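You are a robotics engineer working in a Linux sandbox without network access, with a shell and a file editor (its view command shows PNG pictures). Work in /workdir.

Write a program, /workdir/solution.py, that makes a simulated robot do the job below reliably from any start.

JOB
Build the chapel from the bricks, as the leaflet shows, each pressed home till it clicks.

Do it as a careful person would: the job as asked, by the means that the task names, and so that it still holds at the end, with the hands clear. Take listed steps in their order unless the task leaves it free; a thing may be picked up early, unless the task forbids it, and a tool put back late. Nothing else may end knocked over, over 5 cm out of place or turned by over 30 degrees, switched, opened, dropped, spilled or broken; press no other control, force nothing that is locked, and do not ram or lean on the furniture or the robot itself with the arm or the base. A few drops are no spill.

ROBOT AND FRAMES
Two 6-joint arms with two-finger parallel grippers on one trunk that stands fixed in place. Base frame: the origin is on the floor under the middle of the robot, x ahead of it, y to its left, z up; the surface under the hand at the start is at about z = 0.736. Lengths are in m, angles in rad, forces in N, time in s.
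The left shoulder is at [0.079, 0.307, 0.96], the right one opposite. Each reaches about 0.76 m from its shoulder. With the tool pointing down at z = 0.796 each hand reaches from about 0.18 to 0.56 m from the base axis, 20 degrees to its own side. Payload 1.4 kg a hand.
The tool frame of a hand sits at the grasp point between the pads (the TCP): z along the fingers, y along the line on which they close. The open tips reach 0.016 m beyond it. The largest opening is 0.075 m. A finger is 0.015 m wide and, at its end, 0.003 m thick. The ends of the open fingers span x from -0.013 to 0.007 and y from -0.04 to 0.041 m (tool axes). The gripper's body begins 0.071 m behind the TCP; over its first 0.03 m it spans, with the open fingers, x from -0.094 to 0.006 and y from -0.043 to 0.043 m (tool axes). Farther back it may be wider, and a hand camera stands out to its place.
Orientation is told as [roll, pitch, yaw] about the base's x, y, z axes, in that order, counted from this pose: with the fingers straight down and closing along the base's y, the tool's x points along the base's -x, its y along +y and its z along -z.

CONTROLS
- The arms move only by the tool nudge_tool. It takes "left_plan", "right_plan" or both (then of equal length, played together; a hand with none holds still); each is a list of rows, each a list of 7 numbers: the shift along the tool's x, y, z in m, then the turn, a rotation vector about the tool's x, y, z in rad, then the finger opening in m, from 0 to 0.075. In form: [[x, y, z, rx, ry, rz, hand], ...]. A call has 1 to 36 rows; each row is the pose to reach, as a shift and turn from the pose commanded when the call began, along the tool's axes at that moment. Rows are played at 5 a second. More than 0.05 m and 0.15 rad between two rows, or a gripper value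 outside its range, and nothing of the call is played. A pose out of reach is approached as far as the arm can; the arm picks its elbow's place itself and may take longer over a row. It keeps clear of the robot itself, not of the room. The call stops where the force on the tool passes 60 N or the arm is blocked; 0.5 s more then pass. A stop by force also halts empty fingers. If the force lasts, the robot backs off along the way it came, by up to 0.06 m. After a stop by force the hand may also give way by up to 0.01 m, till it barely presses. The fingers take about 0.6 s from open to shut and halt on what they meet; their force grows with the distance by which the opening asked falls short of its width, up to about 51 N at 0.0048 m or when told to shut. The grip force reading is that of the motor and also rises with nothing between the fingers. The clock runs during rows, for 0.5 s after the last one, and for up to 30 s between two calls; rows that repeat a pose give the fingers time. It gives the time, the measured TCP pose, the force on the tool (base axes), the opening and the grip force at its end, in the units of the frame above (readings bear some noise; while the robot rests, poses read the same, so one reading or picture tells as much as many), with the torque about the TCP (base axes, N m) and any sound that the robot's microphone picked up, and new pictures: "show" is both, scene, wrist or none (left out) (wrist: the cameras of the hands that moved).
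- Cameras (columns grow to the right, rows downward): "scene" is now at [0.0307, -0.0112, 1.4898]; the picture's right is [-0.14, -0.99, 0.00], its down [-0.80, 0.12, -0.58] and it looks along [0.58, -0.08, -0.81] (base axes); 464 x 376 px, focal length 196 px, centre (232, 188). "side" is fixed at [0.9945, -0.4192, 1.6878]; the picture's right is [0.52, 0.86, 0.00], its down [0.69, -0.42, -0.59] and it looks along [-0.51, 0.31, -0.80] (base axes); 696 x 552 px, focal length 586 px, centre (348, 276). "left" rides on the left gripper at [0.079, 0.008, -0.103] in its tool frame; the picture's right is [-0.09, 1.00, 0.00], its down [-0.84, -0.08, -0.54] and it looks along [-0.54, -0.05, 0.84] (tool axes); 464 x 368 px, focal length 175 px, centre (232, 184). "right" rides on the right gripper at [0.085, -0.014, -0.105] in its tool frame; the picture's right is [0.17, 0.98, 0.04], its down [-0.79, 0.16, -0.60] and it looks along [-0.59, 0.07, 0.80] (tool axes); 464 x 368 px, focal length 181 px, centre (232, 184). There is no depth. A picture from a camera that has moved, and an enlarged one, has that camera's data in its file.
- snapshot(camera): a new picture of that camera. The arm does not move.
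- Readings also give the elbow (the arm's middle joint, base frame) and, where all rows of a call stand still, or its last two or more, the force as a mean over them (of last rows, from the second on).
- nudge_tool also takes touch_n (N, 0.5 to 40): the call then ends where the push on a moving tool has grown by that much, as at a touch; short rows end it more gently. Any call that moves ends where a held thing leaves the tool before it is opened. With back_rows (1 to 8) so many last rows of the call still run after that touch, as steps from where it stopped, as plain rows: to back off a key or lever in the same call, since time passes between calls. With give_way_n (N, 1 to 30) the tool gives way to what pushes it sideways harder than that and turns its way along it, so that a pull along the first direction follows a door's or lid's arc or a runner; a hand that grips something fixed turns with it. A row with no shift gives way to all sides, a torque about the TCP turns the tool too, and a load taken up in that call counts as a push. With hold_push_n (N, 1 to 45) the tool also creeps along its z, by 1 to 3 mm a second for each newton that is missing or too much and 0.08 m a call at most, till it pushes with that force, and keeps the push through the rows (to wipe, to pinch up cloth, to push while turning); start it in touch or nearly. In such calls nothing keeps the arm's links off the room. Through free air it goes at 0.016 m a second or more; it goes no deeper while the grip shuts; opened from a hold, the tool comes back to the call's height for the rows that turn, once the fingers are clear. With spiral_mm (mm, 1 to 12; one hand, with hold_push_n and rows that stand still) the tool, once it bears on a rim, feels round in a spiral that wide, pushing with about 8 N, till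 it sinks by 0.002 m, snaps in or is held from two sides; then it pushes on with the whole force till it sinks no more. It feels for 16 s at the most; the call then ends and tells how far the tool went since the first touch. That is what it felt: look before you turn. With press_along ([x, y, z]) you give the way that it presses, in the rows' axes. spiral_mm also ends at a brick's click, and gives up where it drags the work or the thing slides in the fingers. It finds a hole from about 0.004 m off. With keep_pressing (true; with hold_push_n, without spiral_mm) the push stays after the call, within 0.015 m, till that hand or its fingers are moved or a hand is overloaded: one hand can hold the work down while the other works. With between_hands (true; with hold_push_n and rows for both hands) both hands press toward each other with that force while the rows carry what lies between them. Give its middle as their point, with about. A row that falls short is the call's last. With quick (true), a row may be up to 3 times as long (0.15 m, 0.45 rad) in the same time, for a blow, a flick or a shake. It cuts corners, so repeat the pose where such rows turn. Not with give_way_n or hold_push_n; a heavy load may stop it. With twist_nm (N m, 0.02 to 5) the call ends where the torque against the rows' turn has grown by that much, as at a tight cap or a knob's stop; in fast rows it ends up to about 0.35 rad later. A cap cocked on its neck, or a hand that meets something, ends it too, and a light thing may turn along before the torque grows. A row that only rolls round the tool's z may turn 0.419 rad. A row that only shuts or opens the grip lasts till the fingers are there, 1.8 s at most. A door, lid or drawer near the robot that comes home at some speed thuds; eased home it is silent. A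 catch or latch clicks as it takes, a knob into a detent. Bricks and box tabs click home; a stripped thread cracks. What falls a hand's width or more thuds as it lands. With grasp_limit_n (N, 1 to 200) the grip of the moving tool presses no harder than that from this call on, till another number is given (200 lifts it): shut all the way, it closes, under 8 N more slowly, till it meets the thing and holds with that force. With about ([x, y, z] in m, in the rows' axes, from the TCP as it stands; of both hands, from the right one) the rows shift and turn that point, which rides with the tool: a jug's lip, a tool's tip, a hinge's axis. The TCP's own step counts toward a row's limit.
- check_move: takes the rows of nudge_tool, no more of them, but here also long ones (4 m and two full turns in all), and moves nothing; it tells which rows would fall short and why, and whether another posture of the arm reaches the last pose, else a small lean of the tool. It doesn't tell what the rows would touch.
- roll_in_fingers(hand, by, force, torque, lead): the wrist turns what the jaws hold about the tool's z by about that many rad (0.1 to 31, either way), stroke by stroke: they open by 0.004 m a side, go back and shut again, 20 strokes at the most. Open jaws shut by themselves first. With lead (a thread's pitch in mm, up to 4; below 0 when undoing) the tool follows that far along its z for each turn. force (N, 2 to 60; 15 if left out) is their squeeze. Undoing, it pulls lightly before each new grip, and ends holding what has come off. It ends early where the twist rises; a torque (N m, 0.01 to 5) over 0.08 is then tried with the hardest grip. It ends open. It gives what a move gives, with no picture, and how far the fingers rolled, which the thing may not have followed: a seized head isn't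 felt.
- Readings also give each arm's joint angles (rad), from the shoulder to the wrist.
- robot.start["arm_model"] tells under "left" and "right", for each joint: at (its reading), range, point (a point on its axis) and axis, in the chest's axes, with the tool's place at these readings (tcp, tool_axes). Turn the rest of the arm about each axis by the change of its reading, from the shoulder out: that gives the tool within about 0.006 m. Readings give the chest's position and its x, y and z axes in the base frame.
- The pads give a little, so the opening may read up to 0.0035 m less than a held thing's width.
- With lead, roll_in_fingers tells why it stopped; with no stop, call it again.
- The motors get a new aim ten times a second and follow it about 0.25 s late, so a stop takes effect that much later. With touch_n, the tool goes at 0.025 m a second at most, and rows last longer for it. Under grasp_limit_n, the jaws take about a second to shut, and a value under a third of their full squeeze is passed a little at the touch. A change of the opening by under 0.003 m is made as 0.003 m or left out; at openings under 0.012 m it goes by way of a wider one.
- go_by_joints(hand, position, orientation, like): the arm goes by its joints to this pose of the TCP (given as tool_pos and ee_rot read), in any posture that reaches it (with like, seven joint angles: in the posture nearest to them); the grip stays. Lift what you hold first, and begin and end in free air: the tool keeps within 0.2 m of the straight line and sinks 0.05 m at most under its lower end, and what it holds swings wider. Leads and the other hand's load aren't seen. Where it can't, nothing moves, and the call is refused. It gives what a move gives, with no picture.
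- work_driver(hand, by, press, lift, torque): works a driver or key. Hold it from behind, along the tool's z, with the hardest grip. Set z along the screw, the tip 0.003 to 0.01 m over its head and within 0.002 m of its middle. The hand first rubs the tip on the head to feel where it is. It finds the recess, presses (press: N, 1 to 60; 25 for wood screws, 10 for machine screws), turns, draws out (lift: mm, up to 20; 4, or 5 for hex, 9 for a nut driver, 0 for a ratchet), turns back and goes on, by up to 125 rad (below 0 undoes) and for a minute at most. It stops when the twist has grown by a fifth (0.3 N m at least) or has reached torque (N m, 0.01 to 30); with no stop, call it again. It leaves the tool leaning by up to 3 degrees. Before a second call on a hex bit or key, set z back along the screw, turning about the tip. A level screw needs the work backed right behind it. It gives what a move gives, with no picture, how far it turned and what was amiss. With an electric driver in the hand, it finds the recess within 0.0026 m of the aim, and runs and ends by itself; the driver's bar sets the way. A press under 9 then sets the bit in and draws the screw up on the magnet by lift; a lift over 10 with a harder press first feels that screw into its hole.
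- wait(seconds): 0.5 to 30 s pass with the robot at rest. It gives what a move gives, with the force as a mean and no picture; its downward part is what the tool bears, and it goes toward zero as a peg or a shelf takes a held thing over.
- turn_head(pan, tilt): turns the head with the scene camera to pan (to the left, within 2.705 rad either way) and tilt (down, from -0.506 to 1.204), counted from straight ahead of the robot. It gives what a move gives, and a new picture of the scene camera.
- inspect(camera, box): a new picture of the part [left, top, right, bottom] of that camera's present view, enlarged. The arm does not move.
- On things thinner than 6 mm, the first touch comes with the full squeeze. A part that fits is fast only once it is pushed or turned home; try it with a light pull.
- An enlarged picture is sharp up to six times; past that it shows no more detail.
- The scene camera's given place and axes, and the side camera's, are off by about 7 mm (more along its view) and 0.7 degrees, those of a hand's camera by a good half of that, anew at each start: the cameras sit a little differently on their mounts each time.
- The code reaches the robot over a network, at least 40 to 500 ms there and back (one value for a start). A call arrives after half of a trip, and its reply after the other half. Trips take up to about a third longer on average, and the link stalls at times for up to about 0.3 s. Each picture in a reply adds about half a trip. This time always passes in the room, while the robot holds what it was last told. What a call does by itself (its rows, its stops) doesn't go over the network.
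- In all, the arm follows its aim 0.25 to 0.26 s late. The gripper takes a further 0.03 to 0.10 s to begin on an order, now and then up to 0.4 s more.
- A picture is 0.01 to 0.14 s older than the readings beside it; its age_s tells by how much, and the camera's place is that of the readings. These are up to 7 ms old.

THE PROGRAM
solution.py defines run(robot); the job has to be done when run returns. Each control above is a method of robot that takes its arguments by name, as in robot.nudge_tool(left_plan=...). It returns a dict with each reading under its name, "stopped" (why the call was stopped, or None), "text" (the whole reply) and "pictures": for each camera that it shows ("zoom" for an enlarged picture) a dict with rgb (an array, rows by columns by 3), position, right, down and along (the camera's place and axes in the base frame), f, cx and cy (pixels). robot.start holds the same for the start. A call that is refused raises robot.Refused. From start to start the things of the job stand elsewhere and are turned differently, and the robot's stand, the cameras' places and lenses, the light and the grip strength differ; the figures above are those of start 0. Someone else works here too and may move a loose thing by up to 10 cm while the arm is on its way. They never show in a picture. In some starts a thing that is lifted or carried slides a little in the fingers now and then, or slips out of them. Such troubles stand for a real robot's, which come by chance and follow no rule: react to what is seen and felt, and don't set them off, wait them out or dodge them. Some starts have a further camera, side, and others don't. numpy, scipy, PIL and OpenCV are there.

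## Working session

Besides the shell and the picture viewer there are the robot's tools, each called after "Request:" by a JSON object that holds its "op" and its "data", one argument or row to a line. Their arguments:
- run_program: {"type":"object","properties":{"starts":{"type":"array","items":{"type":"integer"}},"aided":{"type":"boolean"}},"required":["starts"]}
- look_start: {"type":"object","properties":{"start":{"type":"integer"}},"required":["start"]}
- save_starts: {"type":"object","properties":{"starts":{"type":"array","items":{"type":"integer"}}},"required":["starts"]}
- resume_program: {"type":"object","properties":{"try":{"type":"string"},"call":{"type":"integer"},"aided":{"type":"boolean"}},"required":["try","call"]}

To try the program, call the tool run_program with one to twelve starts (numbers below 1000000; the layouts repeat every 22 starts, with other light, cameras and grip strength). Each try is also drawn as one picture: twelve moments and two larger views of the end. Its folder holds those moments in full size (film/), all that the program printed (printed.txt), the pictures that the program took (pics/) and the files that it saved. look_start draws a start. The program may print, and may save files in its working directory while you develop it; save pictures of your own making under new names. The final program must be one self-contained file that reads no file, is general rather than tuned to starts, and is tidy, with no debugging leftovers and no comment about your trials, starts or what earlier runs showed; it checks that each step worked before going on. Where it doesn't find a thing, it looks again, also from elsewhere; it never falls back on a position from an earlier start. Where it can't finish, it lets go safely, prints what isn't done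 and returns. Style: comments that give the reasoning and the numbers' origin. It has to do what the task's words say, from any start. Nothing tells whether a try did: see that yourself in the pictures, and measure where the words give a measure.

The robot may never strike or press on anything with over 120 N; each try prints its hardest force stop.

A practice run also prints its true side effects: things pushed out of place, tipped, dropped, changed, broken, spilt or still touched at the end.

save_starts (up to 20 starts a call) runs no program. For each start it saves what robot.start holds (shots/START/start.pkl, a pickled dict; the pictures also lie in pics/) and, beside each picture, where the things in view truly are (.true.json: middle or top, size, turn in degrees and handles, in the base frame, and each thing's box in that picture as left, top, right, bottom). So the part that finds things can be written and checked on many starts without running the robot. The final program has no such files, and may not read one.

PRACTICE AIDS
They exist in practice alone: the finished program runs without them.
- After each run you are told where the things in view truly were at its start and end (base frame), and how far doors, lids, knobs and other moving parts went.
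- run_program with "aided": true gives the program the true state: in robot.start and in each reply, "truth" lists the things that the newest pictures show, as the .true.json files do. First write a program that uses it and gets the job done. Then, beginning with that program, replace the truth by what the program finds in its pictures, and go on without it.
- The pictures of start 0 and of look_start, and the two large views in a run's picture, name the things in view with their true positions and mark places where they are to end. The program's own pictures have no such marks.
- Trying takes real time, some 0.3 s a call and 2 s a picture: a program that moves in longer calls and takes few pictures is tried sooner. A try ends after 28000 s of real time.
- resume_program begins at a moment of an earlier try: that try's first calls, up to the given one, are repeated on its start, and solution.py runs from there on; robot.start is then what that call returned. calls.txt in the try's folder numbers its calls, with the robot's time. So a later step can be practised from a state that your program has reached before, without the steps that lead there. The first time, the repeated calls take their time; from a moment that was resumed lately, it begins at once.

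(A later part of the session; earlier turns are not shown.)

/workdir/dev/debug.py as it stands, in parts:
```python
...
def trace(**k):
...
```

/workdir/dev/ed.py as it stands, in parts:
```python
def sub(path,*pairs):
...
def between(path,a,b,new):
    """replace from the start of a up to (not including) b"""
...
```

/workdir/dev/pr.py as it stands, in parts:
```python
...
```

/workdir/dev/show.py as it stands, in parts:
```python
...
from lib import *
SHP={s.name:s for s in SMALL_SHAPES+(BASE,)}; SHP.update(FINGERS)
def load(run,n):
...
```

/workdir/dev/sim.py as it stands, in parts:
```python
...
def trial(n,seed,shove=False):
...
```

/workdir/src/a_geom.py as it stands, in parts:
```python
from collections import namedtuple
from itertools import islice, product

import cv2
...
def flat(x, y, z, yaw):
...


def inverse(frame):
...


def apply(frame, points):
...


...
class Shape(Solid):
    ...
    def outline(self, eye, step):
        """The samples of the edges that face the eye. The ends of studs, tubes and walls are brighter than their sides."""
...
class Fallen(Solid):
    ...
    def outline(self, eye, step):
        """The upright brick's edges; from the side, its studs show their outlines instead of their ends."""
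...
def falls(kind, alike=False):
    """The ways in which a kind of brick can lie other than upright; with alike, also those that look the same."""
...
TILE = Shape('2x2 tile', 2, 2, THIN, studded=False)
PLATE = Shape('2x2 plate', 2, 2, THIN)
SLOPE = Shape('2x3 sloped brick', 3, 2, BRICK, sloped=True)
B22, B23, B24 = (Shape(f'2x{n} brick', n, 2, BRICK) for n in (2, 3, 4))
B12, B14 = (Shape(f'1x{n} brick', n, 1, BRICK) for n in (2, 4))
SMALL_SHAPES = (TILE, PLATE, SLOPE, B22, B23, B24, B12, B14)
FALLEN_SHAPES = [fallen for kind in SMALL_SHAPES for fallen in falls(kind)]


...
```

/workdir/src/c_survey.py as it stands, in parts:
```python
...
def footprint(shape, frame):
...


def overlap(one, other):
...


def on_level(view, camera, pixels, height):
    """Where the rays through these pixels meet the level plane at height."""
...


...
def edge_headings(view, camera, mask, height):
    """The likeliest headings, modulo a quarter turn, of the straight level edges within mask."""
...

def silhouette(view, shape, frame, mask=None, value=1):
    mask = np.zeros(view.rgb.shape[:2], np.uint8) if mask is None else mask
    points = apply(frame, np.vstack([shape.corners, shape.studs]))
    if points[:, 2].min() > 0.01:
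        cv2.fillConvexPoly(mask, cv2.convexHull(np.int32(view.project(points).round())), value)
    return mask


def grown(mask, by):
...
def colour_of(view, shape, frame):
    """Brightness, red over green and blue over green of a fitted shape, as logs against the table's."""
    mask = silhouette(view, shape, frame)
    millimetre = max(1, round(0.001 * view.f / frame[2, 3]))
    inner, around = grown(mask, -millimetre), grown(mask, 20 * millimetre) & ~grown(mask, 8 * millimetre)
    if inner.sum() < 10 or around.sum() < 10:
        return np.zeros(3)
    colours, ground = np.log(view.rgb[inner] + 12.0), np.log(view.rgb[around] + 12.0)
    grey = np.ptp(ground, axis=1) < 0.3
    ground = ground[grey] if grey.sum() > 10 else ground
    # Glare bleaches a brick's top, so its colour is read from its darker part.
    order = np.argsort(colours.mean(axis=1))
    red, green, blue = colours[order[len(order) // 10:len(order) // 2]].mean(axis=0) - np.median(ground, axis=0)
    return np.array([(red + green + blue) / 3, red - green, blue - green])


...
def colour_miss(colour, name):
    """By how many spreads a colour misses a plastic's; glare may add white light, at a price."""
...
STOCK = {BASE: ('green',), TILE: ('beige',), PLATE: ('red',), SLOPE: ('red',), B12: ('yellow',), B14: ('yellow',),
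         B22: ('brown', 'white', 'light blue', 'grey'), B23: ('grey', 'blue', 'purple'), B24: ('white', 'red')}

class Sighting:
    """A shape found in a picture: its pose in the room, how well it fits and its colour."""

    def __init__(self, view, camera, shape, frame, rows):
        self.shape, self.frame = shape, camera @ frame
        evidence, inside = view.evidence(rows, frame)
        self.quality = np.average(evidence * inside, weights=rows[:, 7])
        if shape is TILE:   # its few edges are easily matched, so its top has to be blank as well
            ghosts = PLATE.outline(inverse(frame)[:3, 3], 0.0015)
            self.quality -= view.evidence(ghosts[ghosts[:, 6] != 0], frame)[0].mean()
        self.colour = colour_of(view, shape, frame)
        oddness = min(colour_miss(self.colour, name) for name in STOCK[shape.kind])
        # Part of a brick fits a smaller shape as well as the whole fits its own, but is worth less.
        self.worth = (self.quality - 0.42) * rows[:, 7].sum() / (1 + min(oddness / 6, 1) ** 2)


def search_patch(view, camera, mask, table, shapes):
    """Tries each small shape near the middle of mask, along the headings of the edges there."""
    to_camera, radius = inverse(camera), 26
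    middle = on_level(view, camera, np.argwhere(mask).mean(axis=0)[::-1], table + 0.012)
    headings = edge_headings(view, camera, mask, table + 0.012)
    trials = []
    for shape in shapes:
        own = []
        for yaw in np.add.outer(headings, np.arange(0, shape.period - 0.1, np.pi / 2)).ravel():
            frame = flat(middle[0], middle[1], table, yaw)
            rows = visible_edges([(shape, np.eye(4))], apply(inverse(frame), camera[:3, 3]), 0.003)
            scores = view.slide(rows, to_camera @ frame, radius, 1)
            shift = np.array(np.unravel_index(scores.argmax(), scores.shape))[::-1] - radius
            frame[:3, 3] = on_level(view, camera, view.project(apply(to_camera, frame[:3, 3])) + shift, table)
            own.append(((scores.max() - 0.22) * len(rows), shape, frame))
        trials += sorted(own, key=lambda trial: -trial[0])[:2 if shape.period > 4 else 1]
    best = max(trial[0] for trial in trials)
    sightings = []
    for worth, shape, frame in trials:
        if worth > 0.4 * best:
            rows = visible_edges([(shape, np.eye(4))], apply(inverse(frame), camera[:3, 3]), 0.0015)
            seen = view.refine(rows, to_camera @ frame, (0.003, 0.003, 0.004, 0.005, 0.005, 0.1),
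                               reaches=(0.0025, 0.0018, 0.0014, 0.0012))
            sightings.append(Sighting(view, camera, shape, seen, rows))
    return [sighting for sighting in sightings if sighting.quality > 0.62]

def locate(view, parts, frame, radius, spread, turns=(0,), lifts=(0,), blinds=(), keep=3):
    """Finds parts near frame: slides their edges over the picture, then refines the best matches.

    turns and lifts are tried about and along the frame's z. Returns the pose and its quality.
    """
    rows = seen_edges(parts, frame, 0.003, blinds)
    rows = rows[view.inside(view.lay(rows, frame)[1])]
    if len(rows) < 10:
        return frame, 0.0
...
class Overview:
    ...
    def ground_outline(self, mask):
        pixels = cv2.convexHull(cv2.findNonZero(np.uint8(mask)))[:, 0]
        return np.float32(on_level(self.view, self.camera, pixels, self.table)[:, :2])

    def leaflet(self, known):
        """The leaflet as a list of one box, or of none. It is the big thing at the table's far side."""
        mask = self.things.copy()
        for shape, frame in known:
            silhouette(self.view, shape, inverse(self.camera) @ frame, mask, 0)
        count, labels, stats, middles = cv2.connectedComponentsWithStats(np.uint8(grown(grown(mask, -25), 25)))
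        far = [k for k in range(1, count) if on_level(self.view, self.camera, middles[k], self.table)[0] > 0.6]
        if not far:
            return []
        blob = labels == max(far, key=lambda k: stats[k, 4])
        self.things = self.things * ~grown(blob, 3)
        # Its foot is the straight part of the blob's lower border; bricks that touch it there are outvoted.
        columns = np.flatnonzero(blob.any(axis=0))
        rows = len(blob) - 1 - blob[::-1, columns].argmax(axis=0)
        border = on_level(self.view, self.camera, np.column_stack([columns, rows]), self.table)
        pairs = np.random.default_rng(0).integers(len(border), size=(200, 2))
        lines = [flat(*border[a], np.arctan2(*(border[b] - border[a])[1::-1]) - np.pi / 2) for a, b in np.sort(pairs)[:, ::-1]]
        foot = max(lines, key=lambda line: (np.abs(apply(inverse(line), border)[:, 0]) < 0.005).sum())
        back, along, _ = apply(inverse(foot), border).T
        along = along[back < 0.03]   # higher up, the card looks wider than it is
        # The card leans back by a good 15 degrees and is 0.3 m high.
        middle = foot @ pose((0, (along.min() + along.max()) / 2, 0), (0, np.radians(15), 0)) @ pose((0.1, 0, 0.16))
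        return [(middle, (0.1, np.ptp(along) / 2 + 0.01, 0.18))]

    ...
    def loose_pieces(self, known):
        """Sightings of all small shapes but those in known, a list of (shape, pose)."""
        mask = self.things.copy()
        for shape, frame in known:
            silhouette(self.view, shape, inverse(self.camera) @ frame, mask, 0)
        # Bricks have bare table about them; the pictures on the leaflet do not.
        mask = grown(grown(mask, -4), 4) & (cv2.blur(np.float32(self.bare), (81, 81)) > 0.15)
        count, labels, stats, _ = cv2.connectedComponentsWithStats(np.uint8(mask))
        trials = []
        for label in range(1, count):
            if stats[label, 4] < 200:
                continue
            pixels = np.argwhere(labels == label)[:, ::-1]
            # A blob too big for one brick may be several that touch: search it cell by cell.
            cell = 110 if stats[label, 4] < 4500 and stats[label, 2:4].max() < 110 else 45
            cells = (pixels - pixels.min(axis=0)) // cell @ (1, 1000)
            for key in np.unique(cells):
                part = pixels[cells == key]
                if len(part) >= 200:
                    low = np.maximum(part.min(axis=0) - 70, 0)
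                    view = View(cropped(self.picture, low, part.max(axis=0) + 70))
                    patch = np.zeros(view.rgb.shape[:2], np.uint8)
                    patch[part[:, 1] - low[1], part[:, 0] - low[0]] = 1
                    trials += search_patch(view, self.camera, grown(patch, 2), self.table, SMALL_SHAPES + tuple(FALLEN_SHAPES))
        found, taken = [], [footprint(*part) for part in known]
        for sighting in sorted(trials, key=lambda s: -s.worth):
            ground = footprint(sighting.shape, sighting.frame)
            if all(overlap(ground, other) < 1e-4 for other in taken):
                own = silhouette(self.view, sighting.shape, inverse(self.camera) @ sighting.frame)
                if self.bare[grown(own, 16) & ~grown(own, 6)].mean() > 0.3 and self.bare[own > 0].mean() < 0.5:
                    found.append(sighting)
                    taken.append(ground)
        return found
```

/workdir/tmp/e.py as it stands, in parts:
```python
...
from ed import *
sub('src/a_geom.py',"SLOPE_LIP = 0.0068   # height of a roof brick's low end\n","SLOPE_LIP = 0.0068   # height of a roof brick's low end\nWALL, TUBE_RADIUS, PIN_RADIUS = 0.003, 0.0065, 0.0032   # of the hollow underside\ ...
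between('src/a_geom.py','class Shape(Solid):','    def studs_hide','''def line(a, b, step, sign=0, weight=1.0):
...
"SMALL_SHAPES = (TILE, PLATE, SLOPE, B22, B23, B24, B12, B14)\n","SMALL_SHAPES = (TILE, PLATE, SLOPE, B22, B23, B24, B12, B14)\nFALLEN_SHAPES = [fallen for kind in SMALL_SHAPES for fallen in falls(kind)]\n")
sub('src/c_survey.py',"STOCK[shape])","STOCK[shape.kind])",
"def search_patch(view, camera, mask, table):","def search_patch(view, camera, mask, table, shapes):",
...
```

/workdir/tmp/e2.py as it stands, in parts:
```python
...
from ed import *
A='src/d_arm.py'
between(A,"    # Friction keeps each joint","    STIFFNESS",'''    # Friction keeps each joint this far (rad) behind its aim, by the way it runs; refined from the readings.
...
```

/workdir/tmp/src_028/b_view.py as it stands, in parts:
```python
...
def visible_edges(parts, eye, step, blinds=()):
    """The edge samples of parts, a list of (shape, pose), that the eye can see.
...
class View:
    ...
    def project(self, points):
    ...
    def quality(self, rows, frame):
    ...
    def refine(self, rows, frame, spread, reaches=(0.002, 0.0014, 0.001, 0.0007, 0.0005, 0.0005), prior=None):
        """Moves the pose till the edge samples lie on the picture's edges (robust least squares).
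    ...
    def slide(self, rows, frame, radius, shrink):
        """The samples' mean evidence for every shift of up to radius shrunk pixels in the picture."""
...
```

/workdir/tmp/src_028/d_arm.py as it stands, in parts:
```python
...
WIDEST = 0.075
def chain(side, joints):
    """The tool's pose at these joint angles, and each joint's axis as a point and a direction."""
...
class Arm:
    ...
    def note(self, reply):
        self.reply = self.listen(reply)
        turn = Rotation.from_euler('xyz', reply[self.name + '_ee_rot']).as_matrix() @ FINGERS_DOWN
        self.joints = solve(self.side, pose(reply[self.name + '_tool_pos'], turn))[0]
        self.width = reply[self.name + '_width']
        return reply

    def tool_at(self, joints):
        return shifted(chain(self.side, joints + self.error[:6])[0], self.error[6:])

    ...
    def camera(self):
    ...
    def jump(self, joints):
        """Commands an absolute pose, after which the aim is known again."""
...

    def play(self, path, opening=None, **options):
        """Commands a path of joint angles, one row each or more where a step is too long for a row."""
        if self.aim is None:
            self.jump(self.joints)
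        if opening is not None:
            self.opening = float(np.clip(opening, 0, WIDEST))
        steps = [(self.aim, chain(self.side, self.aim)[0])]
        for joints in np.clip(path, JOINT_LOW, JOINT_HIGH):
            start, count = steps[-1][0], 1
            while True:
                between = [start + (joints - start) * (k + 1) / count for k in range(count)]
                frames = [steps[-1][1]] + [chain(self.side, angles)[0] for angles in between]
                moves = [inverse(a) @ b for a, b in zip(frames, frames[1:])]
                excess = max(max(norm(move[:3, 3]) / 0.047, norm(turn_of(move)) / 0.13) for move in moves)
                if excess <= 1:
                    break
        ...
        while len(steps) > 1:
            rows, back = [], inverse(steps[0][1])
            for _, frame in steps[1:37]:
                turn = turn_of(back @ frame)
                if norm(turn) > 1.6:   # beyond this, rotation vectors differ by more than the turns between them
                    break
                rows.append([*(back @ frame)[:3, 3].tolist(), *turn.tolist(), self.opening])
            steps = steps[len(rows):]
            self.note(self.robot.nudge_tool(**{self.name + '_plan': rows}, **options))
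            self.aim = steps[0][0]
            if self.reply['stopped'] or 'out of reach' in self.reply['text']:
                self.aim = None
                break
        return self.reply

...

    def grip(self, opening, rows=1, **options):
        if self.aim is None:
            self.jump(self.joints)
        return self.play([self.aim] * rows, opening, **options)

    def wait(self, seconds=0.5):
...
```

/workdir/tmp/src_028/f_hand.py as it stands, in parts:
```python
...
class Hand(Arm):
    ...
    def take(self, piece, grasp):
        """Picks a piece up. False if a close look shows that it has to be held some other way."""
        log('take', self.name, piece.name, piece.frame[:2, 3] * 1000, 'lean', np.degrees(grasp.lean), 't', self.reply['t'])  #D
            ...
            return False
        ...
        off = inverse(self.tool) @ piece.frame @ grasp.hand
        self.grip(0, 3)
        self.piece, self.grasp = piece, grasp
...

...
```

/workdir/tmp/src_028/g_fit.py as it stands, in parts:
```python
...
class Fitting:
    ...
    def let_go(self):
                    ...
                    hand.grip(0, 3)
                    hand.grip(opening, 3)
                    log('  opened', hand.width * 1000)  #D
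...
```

```bash
cd /workdir; cat > tmp/lag2.py <<'E'
import pickle,glob,sys,numpy as np
np.set_printoptions(precision=0,suppress=True,linewidth=170)
R=[];h=open(f'runs/{sys.argv[1]}/trace.pkl','rb')
try:
    while 1: R.append(pickle.load(h))
except EOFError: pass
for r in R:
    if r['kind']=='lag': print(r['arm'],r['trailing']*1000)
E
python3 tmp/lag2.py 029_start1; grep -E "take|TEXT" runs/029_start1/trace.txt | cut -c1-140; grep -h TEXT runs/02[3-9]*/trace.txt | sed 's/^\[[0-9]*\] *//; s/row [0-9]*/row N/; s/[0-9.]\+/#/g' | sort | uniq -c | sort -rn | cut -c1-260 | head
```

```text
right [ 6. 30. 18. 26. 16. 14.]
right [ 7. 18. 14. 24. 20. 13.]
right [ 5. 20. 11. 21. 18. 14.]
left [ 9. 22.  9. 13. 16. 19.]
right [-7. 35. -7. -5.  8. 19.]
right [-8. 32. -4. -2.  5. 21.]
right [-13.  21.  -7.  -7.   1.  19.]
right [-12.  32.  -6.   0.  -4.  16.]
right [-13.  12.  -7. -10.  -3.  12.]
right [-14.  14.  -6.  -6.  -3.  13.]
left [ 9. 28. 15. 20. 16. 18.]
left [ 8. 38.  4. 12. 12. 12.]
left [ 8. 28. 22. 22. 16. 15.]
left [ 8. 23. 10. 15. 16. 17.]
left [ 8. 23. 16. 19. 14. 13.]
[006] take right yellow 1x4 brick [ 626.4 -119.8] lean 33.00 t 51.00
[009] take right red 2x2 plate [ 349.69 -226.6 ] lean 14.82 t 84.20
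[013] take left red 2x3 sloped brick [376.8  241.17] lean 14.82 t 32.30
[016]     TEXT nudge_tool stopped in row 20 (left hand): the held thing left the tool; the commanded pose is now the measured one
[016] take right beige 2x2 tile [ 460.54 -380.6 ] lean 14.82 t 112.40
[020] take right yellow 1x2 brick [387.14   0.63] lean 14.82 t 170.50
[023] take right white 2x2 brick [ 516.97 -201.94] lean 14.82 t 190.50
[026] take right grey 2x3 brick [ 343.03 -135.16] lean 14.82 t 210.60
[030] take left brown 2x2 brick [486.65 143.77] lean 14.82 t 145.10
[033] take left blue 2x3 brick [649.78 106.04] lean 33.00 t 261.40
[036] take left purple 2x3 brick [558.62 194.42] lean 14.82 t 280.70
[039] take left yellow 1x2 brick [249.05  42.11] lean 14.82 t 300.20
[042] take left yellow 1x2 brick [432.05 244.57] lean 14.82 t 323.60
     20 TEXT nudge_tool stops so far: #, the hardest at # N
      6 TEXT nudge_tool stops so far: #, the hardest at # N | stopped in row N (left hand): the force on the tool passed its limit at # N (the readings are from after the stop); the commanded pose is now the measured one
      5 TEXT nudge_tool stops so far: #
      5 TEXT nudge_tool heard: pop
      5 TEXT go_by_joints stops so far: #, the hardest at # N
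      4 TEXT nudge_tool stopped in row N (right hand): the held thing left the tool; the commanded pose is now the measured one
      4 TEXT nudge_tool stopped in row N (left hand): the held thing left the tool; the commanded pose is now the measured one
      3 TEXT nudge_tool left hand out of reach, approached as far as the arm can: row N (row #: the arm would meet the robot's body; short by # m and # rad)
      1 TEXT nudge_tool stops so far: # | stopped in row N (left hand): the arm was blocked; the commanded pose is now the measured one
      1 TEXT nudge_tool stopped in row N (right hand): the force on the tool passed its limit at # N (the readings are from after the stop); the commanded pose is now the measured one
```

```bash
cd /workdir; cat > tmp/e1.py <<'E'
import sys; sys.path.insert(0,'dev')
from ed import *
sub('src/d_arm.py',
"""        self.width = reply[self.name + '_width']
""","""        self.width = reply[self.name + '_width']
        if reply.get('stopped'):   # that resets the aims of both arms
            for arm in self.room.arms:
                arm.aim = None
""",
'''    def play(self, path, opening=None, **options):
        """Commands a path of joint angles, one row each or more where a step is too long for a row."""
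        if self.aim is None:
            self.jump(self.joints)
        if opening is not None:
            self.opening = float(np.clip(opening, 0, WIDEST))
        steps = [(self.aim, chain(self.side, self.aim)[0])]
''','''    def present_aim(self):
        if self.aim is None:
            with suppress(self.robot.Refused):
                self.jump(self.joints)
        self.aim = self.joints if self.aim is None else self.aim
        return self.aim

    def play(self, path, opening=None):
        """Commands a path of joint angles, one row each or more where a step is too long for a row."""
        if opening is not None:
            self.opening = float(np.clip(opening, 0, WIDEST))
        steps = [(self.present_aim(), chain(self.side, self.aim)[0])]
''',
"{self.name + '_plan': rows}, **options))","{self.name + '_plan': rows}))",
'''    def grip(self, opening, rows=1, **options):
        if self.aim is None:
            self.jump(self.joints)
        return self.play([self.aim] * rows, opening, **options)
''','''    def grip(self, opening):
        self.play([self.present_aim()] * 3, opening)
''')
for f in('f_hand','g_fit'):
    p=f'src/{f}.py'; s=open(p).read().replace('grip(0, 3)','grip(0)').replace('grip(opening, 3)','grip(opening)'); open(p,'w').write(s)
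sub('src/a_geom.py','from collections import namedtuple\n','from collections import namedtuple\nfrom contextlib import suppress\n',
'''SMALL_SHAPES = (TILE, PLATE, SLOPE, B22, B23, B24, B12, B14)
FALLEN_SHAPES = [fallen for kind in SMALL_SHAPES for fallen in falls(kind)]
''','''# Each kind of loose brick, in all the ways it can lie.
RESTS = {kind: [kind] + falls(kind) for kind in (TILE, PLATE, SLOPE, B22, B23, B24, B12, B14)}
''')
between('src/c_survey.py','class Sighting:','def locate(view','''class Sighting:
    """A shape found in a picture: its pose in the room, how well it fits and its colour."""

    def __init__(self, view, camera, shape, frame, rows):
        self.shape, self.frame = shape, camera @ frame
        evidence, inside = view.evidence(rows, frame)
        self.quality = np.average(evidence * inside, weights=rows[:, 7])
        plain = rows[:, 6] == 0
        if shape is TILE:   # its few edges are easily matched, so its top has to be blank as well
            ghosts = [other.outline(inverse(frame)[:3, 3], 0.0015) for other in (PLATE, RESTS[TILE][1])]
            self.quality -= max(view.quality(ghost[ghost[:, 6] != 0], frame) for ghost in ghosts)
        elif shape is not shape.kind and not plain.all():   # a brick on its back has to show its hollow
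            self.quality = min(self.quality, evidence[~plain].mean() + 0.1)
        self.colour = colour_of(view, shape, frame)
        oddness = min(colour_miss(self.colour, name) for name in STOCK[shape.kind])
        # Part of a brick fits a smaller shape as well as the whole fits its own, but is worth less.
        self.worth = (self.quality - 0.42) * rows[:, 7].sum() / (1 + min(oddness / 6, 1) ** 2)


def search_patch(view, camera, mask, table):
    """Tries each small shape near the middle of mask, along the headings of the edges there."""
    to_camera, radius = inverse(camera), 26
    middle = on_level(view, camera, np.argwhere(mask).mean(axis=0)[::-1], table + 0.012)
    headings = edge_headings(view, camera, mask, table + 0.012)
    trials = []
    for shape in sum(RESTS.values(), []):
        own = []
        for yaw in np.add.outer(headings, np.arange(0, shape.period - 0.1, np.pi / 2)).ravel():
            frame = flat(middle[0], middle[1], table, yaw)
            rows = visible_edges([(shape, np.eye(4))], apply(inverse(frame), camera[:3, 3]), 0.003)
            scores = view.slide(rows, to_camera @ frame, radius, 1)
            shift = np.array(np.unravel_index(scores.argmax(), scores.shape))[::-1] - radius
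            frame[:3, 3] = on_level(view, camera, view.project(apply(to_camera, frame[:3, 3])) + shift, table)
            own.append(((scores.max() - 0.22) * len(rows), shape, frame))
        trials += sorted(own, key=lambda trial: -trial[0])[:2 if shape.period > 4 else 1]
    best = max(trial[0] for trial in trials)
    sightings = []
    for worth, shape, frame in trials:
        if worth > 0.4 * best:
            rows = visible_edges([(shape, np.eye(4))], apply(inverse(frame), camera[:3, 3]), 0.0015)
            seen = view.refine(rows, to_camera @ frame, (0.003, 0.003, 0.004, 0.005, 0.005, 0.1),
                               reaches=(0.0025, 0.0018, 0.0014, 0.0012))
            sightings.append(Sighting(view, camera, shape, seen, rows))
    # A fallen brick is less likely than an upright one, and takes better proof.
    return [seen for seen in sightings if seen.quality > (0.62 if seen.shape is seen.shape.kind else 0.7)]


''')
sub('src/c_survey.py',", self.table, SMALL_SHAPES + tuple(FALLEN_SHAPES))",", self.table)")
between('src/c_survey.py',"        found, taken = [], [footprint",None,'''        found, taken, covered = [], [footprint(*part) for part in known], self.covered(known)
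        for sighting in sorted(trials, key=lambda s: -s.worth):
            ground = footprint(sighting.shape, sighting.frame)
            if all(overlap(ground, other) < 1e-4 for other in taken):
                own = self.covered([(sighting.shape, sighting.frame)])
                if self.bare[grown(own, 16) & ~grown(own, 6)].mean() > 0.3 and (self.bare | covered)[own].mean() < 0.5:
                    found.append(sighting)
                    taken.append(ground)
                    covered |= grown(own, 3)
        return found

    def leftovers(self, known):
        """Points on the table where something of a brick's size lies that is none of known; the biggest first."""
        count, _, stats, middles = cv2.connectedComponentsWithStats(np.uint8(self.blobs(known, 7)))
        return [on_level(self.view, self.camera, middles[k], self.table + 0.01)
                for k in sorted(range(1, count), key=lambda k: -stats[k, 4])]
''')
sub('src/c_survey.py',
'''    def leaflet(self, known):
        """The leaflet as a list of one box, or of none. It is the big thing at the table's far side."""
        mask = self.things.copy()
        for shape, frame in known:
            silhouette(self.view, shape, inverse(self.camera) @ frame, mask, 0)
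''','''    def covered(self, known):
        """The pixels that show any of known, a list of (shape, pose in the room)."""
        return silhouettes(self.view, [(shape, inverse(self.camera) @ frame) for shape, frame in known])

    def blobs(self, known, radius):
        """What else lies on the table. Bricks have bare table about them; the pictures on the leaflet do not."""
        mask = grown(grown(self.things * ~self.covered(known), -radius), radius)
        return mask & (cv2.blur(np.float32(self.bare), (81, 81)) > 0.15)

    def leaflet(self, known):
        """The leaflet as a list of one box, or of none. It is the big thing at the table's far side."""
        mask = self.things * ~self.covered(known)
''',
'''        """Sightings of all small shapes but those in known, a list of (shape, pose)."""
        mask = self.things.copy()
        for shape, frame in known:
            silhouette(self.view, shape, inverse(self.camera) @ frame, mask, 0)
        # Bricks have bare table about them; the pictures on the leaflet do not.
        mask = grown(grown(mask, -4), 4) & (cv2.blur(np.float32(self.bare), (81, 81)) > 0.15)
        count, labels, stats, _ = cv2.connectedComponentsWithStats(np.uint8(mask))
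''','''        """Sightings of all small shapes but those in known."""
        count, labels, stats, _ = cv2.connectedComponentsWithStats(np.uint8(self.blobs(known, 4)))
''',
'''def silhouette(view, shape, frame, mask=None, value=1):
    mask = np.zeros(view.rgb.shape[:2], np.uint8) if mask is None else mask
    points = apply(frame, np.vstack([shape.corners, shape.studs]))
    if points[:, 2].min() > 0.01:
        cv2.fillConvexPoly(mask, cv2.convexHull(np.int32(view.project(points).round())), value)
    return mask
''','''def silhouettes(view, parts):
    """The pixels that show any of parts, a list of (solid, pose in the camera's frame)."""
    mask = np.zeros(view.rgb.shape[:2], np.uint8)
    for solid, frame, *_ in parts:
        points = apply(frame, np.vstack([solid.corners, solid.studs]))
        if points[:, 2].min() > 0.01:
            cv2.fillConvexPoly(mask, cv2.convexHull(np.int32(view.project(points).round())), 1)
    return mask > 0
''',
"    mask = silhouette(view, shape, frame)\n","    mask = silhouettes(view, [(shape, frame)])\n")
E
python3 tmp/e1.py; sed -i 's/SMALL_SHAPES+(BASE,)/sum(RESTS.values(),[BASE])+[f for k in RESTS for f in falls(k,True)]/' dev/show.py; grep -l SMALL_SHAPES dev/*.py; python3 tmp/f2.py 1 7 10 20; cat dev/sim.py dev/state.py
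```

```text
dev/sim.py
dev/state.py
[('2x3 sloped brick[   0 -155]', np.float64(26.4)), ('2x3 sloped brick[90  0]', np.float64(31.8)), ('2x3 sloped brick[-90   0]', np.float64(31.8)), ('2x3 sloped brick[ 0 90]', np.float64(47.8))] [ 0.4244  0.     -0.9055]
1 19 21.224268674850464
7 20 29.447062969207764
10 20 26.714845180511475
20 21 26.40749192237854
"""offline run of the planner with perfect execution plus noise"""
import sys,time; sys.path.insert(0,'/workdir/dev')
from lib import *
import lib
lib.log=lambda *a:None; lib.six=lambda F,d=1:0; lib.dump=lambda b:None
M=pickle.load(open('/workdir/tmp/maps.pkl','rb')); SHP={s.name:s for s in SMALL_SHAPES}
class R: start=pickle.load(open('/workdir/shots/0/start.pkl','rb')); Refused=KeyError
def trial(n,seed,shove=False):
    rng=np.random.default_rng(seed*100+n); m=M[n]; b=Builder(R); room=b.room; ev=[]
    G=flat(*rng.normal(0,.005,2),0,rng.normal(0,.008))
    room.outline=m['outline']; room.leaflet=[(G@f,h) for f,h in m['leaflet']]; room.plate=Piece(BASE,'green',G@m['plate']); room.loose=[Piece(SHP[s],c,G@f) for s,c,f in m['found']]
    jit=lambda s=1: flat(*rng.normal(0,.003*s,2),0,rng.normal(0,.03*s))
    def survey():
        b.only(None)
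        if room.built==0 and room.plate.frame[1,0]>0: room.plate.frame=room.plate.frame@flat(0,0,0,np.pi)
    b.survey=survey
    for h in b.hands:
        h.error=rng.normal(0,1,9)*[.008,.01,.012,.035,.02,.025,.006,.006,.008]; h.joints=h.joints_for(h.home); h.reply=dict(stopped=None,t=0)
        def mk(h):
            def follow(path,opening=None,pace=1):
                h.joints=path[-1]
                if opening is not None: h.width=opening
            def take(piece,grasp):
                h.travel(shifted(piece.frame@grasp.hand,UP*LOOK_HEIGHT),grasp.opening); piece.frame=piece.frame@jit(.5)
                if not can_take(h,piece.frame,grasp,room.boxes([piece])): ev.append('n'); return False
                h.piece,h.grasp,h.width=piece,grasp,grasp.width; h.held=inverse(grasp.hand@h.mount); return True
            def set_down(frame):
                h.travel(h.bringing(shifted(frame,UP*LOOK_HEIGHT))); ev.append('P' if h.piece is room.plate else 'd'); h.piece.frame=frame@jit(); h.piece=None
            def rake(piece,hand,stroke):
                h.travel(shifted(piece.frame@hand,UP*.025),0); piece.frame=shifted(piece.frame,stroke); h.joints=h.joints_for(shifted(piece.frame@hand,UP*.03)); piece.frame=piece.frame@jit(3); ev.append('R')
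            h.follow,h.take,h.set_down,h.rake=follow,take,set_down,rake
        mk(h)
    def fit(h,piece,slot):
        h.travel(h.bringing(room.plate.frame@slot@pose(UP*HOVER_HEIGHT))); room.loose.remove(piece); room.built+=1; h.piece=None; ev.append(h.name[0])
        room.plate.frame=room.plate.frame@jit(1.3)
        if norm(footprint(BASE,b.site)-footprint(BASE,room.plate.frame)).max()>.012 and room.built<15: room.plate.frame=b.site@jit(.7)
        h.joints=h.joints_near(shifted(room.plate.frame@slot@h.grasp.hand,UP*LOOK_HEIGHT)); h.width=h.grasp.width+.014
    b.fit=fit; survey(); t=time.time(); when=rng.integers(25) if shove else -1; fails=[]
    for k in range(90):
        if room.built==len(CHAPEL) or len(fails)>3: break
        if k==when:
            p=room.plate if rng.random()<.4 else room.queue()[rng.integers(len(room.queue()))]
            for _ in range(50):
                a=rng.uniform(0,6.3); F=shifted(p.frame,rng.uniform(.04,.1)*np.array([np.cos(a),np.sin(a),0]))
                if room.boxes([p]).gap(carried(F,underside(p.shape)))>.008 and cv2.pointPolygonTest(room.outline,tuple(F[:2,3]),True)>.06: p.frame=F; ev.append('!' if p is room.plate else '?'); b.recover(); break
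        try: b.next_move()
        except Mishap as e:
            fails.append(str(e)); ev.append('X')
            try: b.recover()
            except Mishap as e: fails.append('rec '+str(e))
    return b,''.join(ev),fails,time.time()-t
if __name__=='__main__':
    shove=sys.argv[1]=='s'
    for seed in eval(sys.argv[2]):
        for n in eval(sys.argv[3]):
            b,ev,fails,t=trial(n,seed,shove)
            if fails or b.room.built<18 or len(sys.argv)>4: print(n,seed,b.room.built,ev,set(fails) or '','%.0fs'%t,flush=True)
import sys,glob; sys.path.insert(0,'/workdir/dev')
from lib import *
import lib
lib.log=print; lib.six=lambda F,d=1: np.r_[F[:3,3]*1000,np.degrees(turn_of(F))].round(d)
SHP={s.name:s for s in SMALL_SHAPES+(BASE,)}
class R: start=pickle.load(open('/workdir/shots/0/start.pkl','rb'))
def state(run,n=-1):
    d=pickle.load(open(sorted(glob.glob(f'/workdir/runs/{run}*/d[0-9][0-9][0-9]*.pkl'))[n],'rb'))
    b=Builder(R); r=b.room; r.outline=d['outline']; r.leaflet=d['leaflet']; r.built=d['built']; b.site=d['site']
    r.plate=Piece(BASE,'green',d['plate']); r.loose=[Piece(SHP[s],c,f) for s,c,f in d['found']]
    for h,x in zip(b.hands,d['hands']):
        h.joints,h.error,h.mount,h.width,h.held=(x[k] for k in ('joints','error','mount','width','held'))
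        h.grasp=x['grasp'] and Grasp(*x['grasp'])
        if x['piece']: h.piece=next((p for p in r.loose+[r.plate] if np.allclose(p.frame,x['piece'][2])),None) or Piece(SHP[x['piece'][0]],*x['piece'][1:])
    return b
```

View /workdir/tmp/a.png

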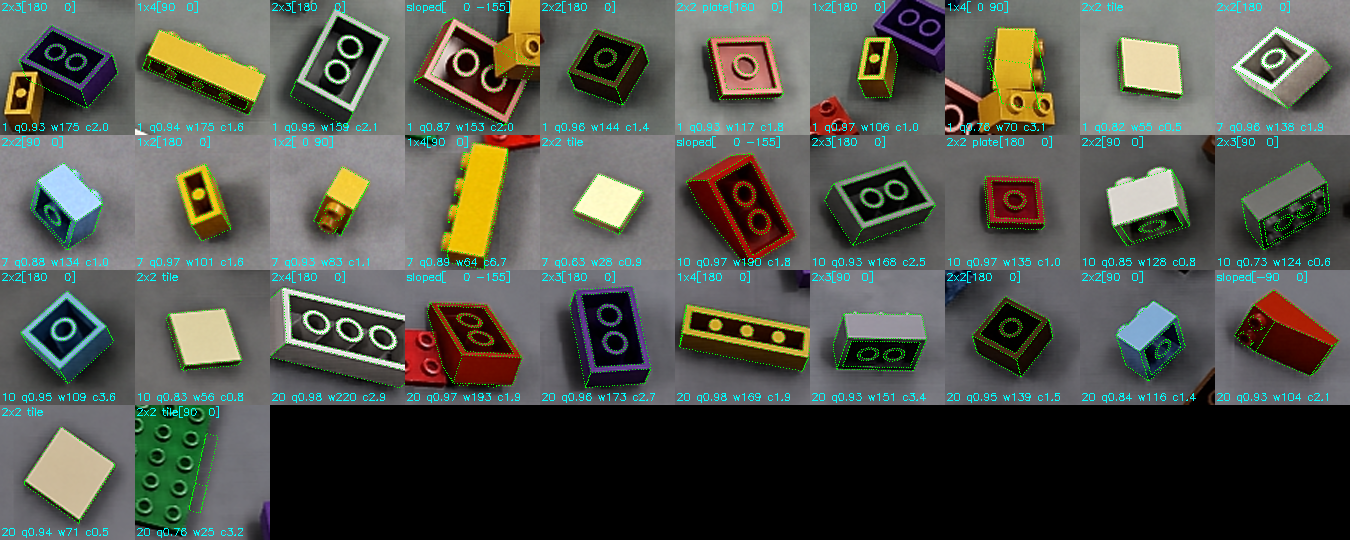

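```bash
cd /workdir; python3 dev/pr.py 028_start5:16,9,6 028_start11:2,5,13,17 028_start29:5 2>&1 | cut -c1-250
```

```text
028_start5 [178] BUILT 6 blue 2x3 brick t 691.60 due 1 
   [163] peck p[-0.37 -0.06 3.02] rot[0.06 -0.4 -0.13]
   15N p[-0.34 -0.05 0.17] rot[0.13 -0.5 -0.11] F[0.4, -0.1, 16.8]
   24N p[-0.34 -0.05 0.14] rot[0.13 -0.49 -0.12] F[0.2, 1.9, 26.9]
   34N p[-0.31 -0.06 0.14] rot[0.14 -0.45 -0.09] F[-0.3, 0.8, 34.3]
   44N p[-0.32 -0.02 0.08] rot[0.13 -0.41 -0.08] F[-0.8, 2.7, 45.7]
   52N p[-0.33 -0.04 0.03] rot[0.15 -0.36 -0.09] F[-2.4, 3.2, 49.5]
   relaxed p[-0.26 -0.05 0.07] rot[0.19 -0.36 -0.08]
   top8 Fz 7.8 at[0.95 2.72 18.88]
   top20 Fz 20.8 at[2.14 6.01 15.26]
   top32 Fz 30.6 at[3.68 9.28 9.16]
   top43 Fz 42.2 at[3.34 11.43 6.45]
   top52 Fz 50.7 at[2.62 13.05 4.63]
028_start5 [226] BUILT 9 white 2x4 brick t 867.90 due 0 
   [219] peck p[-0.04 -0.2 3.43] rot[-0.49 -0.86 0.32]
   15N p[-0.04 -0.21 3.09] rot[-0.48 -0.86 0.33] F[0.0, 0.7, 17.3]
   24N p[0.15 -0.27 0.44] rot[-0.55 -0.82 0.27] F[1.1, 0.0, 24.1]
   34N p[0.17 -0.25 0.38] rot[-0.53 -0.78 0.28] F[0.8, -0.8, 36.7]
   44N p[0.22 -0.27 0.28] rot[-0.49 -0.73 0.25] F[-1.7, -2.1, 44.0]
   heard 'click'
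   52N p[0.44 -0.32 -0.35] rot[-0.43 -0.7 0.28] F[-0.5, -1.7, 52.5]
   relaxed p[0.45 -0.22 -0.29] rot[-0.51 -0.73 0.27]
028_start5 [330] BUILT 16 yellow 1x2 brick t 1241.40 due 0 
   [323] peck p[-0.78 0.03 0.37] rot[-0.09 -0.21 -0.72]
   15N p[-1.09 0.02 0.11] rot[-0.08 -0.25 -0.73] F[0.8, 0.2, 17.1]
   24N p[-0.21 0.04 0.59] rot[-0.06 -0.12 -0.55] F[-0.9, 1.4, 24.1]
   34N p[-0.28 0.02 0.66] rot[-0.03 -0.16 -0.56] F[-0.3, 0.2, 35.0]
   44N p[-0.31 0.07 0.67] rot[-0.11 -0.1 -0.62] F[-0.8, 1.3, 42.0]
   52N p[-0.73 0.02 0.37] rot[0. -0.18 -0.56] F[-0.5, 1.6, 51.8]
   relaxed p[-1.57 -0.05 -0.68] rot[0.14 -0.19 -0.64]
   heard 'click'
028_start11 [088] BUILT 2 brown 2x2 brick t 467.70 due 0 
   [081] peck p[0.07 -0.02 3.51] rot[-0.22 -0.13 -0.07]
   15N p[0.05 -0.04 0.67] rot[-0.26 -0.07 -0.08] F[-0.5, -1.1, 18.4]
   24N p[0.09 -0.06 0.66] rot[-0.27 -0.11 -0.09] F[0.1, -1.2, 26.5]
   34N p[0.09 -0.02 0.64] rot[-0.25 -0.14 -0.08] F[0.6, -2.2, 34.8]
   44N p[0.09 -0.04 0.65] rot[-0.27 -0.15 -0.1] F[-0.5, -1.7, 44.8]
   heard 'click'
   52N p[0.09 -0.06 0.61] rot[-0.3 -0.2 -0.13] F[-0.8, -3.2, 52.7]
   relaxed p[0.01 -0.01 0.57] rot[-0.18 -0.23 -0.08]
028_start11 [151] BUILT 5 brown 2x2 brick t 721.70 due 0 
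   [140] peck p[0.03 -0.1 3.16] rot[0.6 0.01 0.21]
   15N p[-0.01 -0.15 0.59] rot[0.78 0.03 0.22] F[0.7, -0.1, 16.9]
   24N p[-0.05 -0.17 0.58] rot[0.79 0.08 0.2] F[-1.2, 2.6, 26.8]
   34N p[0.04 -0.13 0.5] rot[0.75 0.08 0.21] F[-0.2, 1.8, 35.7]
   44N p[0.04 -0.09 0.5] rot[0.76 0.04 0.23] F[-1.3, 1.4, 45.2]
   52N p[0.08 -0.04 0.55] rot[0.75 0.02 0.25] F[-2.1, 3.4, 51.2]
   relaxed p[0.01 -0.24 0.35] rot[0.75 0.09 0.19]
   top8 Fz 7.9 at[-1.23 1.27 19.71]
   heard 'click'
   top20 Fz 22.8 at[-2.55 5.17 16.01]
028_start11 [349] BUILT 13 light blue 2x2 brick t 1478.40 due 0 
   [338] peck p[-0.56 0.03 2.91] rot[0.11 0.56 0.19]
   15N p[-0.33 0.15 0.67] rot[-0.02 1.07 0.19] F[0.9, -0.6, 16.7]
   24N p[-0.34 0.05 0.24] rot[0.02 0.31 -0.22] F[-1.5, 0.7, 25.6]
   34N p[-0.34 -0.03 0.16] rot[0.02 0.36 -0.18] F[-1.7, 0.2, 34.5]
   44N p[-0.34 0.02 0.33] rot[0.01 0.62 -0.06] F[-1.9, -2.3, 42.8]
   52N p[-0.4 0.11 0.57] rot[0.03 1.05 0.26] F[-1.3, -2.4, 50.2]
   relaxed p[-1.02 -0.05 0.93] rot[-0.32 1.21 -0.36]
   top8 Fz 8.2 at[-2.06 -0.19 19.52]
   heard 'click'
   top20 Fz 23.2 at[-3.48 -0.84 16.77]
028_start11 [435] BUILT 17 yellow 1x4 brick t 1801.50 due 1 
   [420] peck p[0.23 0.27 0.67] rot[-0.02 -0.35 -0.33]
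   15N p[0.31 0.3 0.8] rot[-0.04 -0.34 -0.37] F[1.1, 0.5, 16.9]
   24N p[0.27 0.26 0.84] rot[-0.02 -0.35 -0.33] F[0.9, 0.8, 25.1]
   34N p[0.18 0.2 0.62] rot[-0.02 -0.31 -0.4] F[0.2, 1.4, 34.3]
   44N p[-0.07 0.08 0.29] rot[0.06 -0.34 -0.25] F[0.6, 1.3, 44.0]
   52N p[0.31 0.23 0.81] rot[-0.08 -0.24 -0.34] F[0.0, 2.7, 51.2]
   relaxed p[-0.45 -0.01 0.03] rot[0.09 -0.35 -0.28]
   top8 Fz 13.1 at[0.51 1.01 21.51]
   top20 Fz 21.6 at[2.29 1.9 18.8]
   top32 Fz 31.7 at[4.45 2.73 12.36]
   top43 Fz 41.7 at[5.42 3.9 10.95]
   top52 Fz 49.2 at[6.34 4.17 9.54]
028_start29 [129] BUILT 5 brown 2x2 brick t 562.80 due 0 
   [121] peck p[0.15 -0.97 2.5] rot[0.59 0.28 -0.16]
   15N p[-0.08 -1.04 -0.36] rot[0.5 0.27 -0.17] F[1.4, -1.2, 15.3]
   24N p[0.01 -0.88 -0.29] rot[0.52 0.24 -0.13] F[0.8, -0.1, 26.4]
   34N p[-0.06 -0.97 -0.39] rot[0.45 0.27 -0.14] F[-0.5, 0.2, 35.3]
   44N p[-0.01 -0.94 -0.41] rot[0.44 0.21 -0.13] F[-0.8, 0.5, 43.2]
   heard 'click'
   52N p[-0.04 -0.84 -0.66] rot[0.57 0.23 -0.11] F[-2.3, 2.2, 50.6]
   relaxed p[-0.06 -0.96 -0.71] rot[0.62 0.27 -0.12]
```

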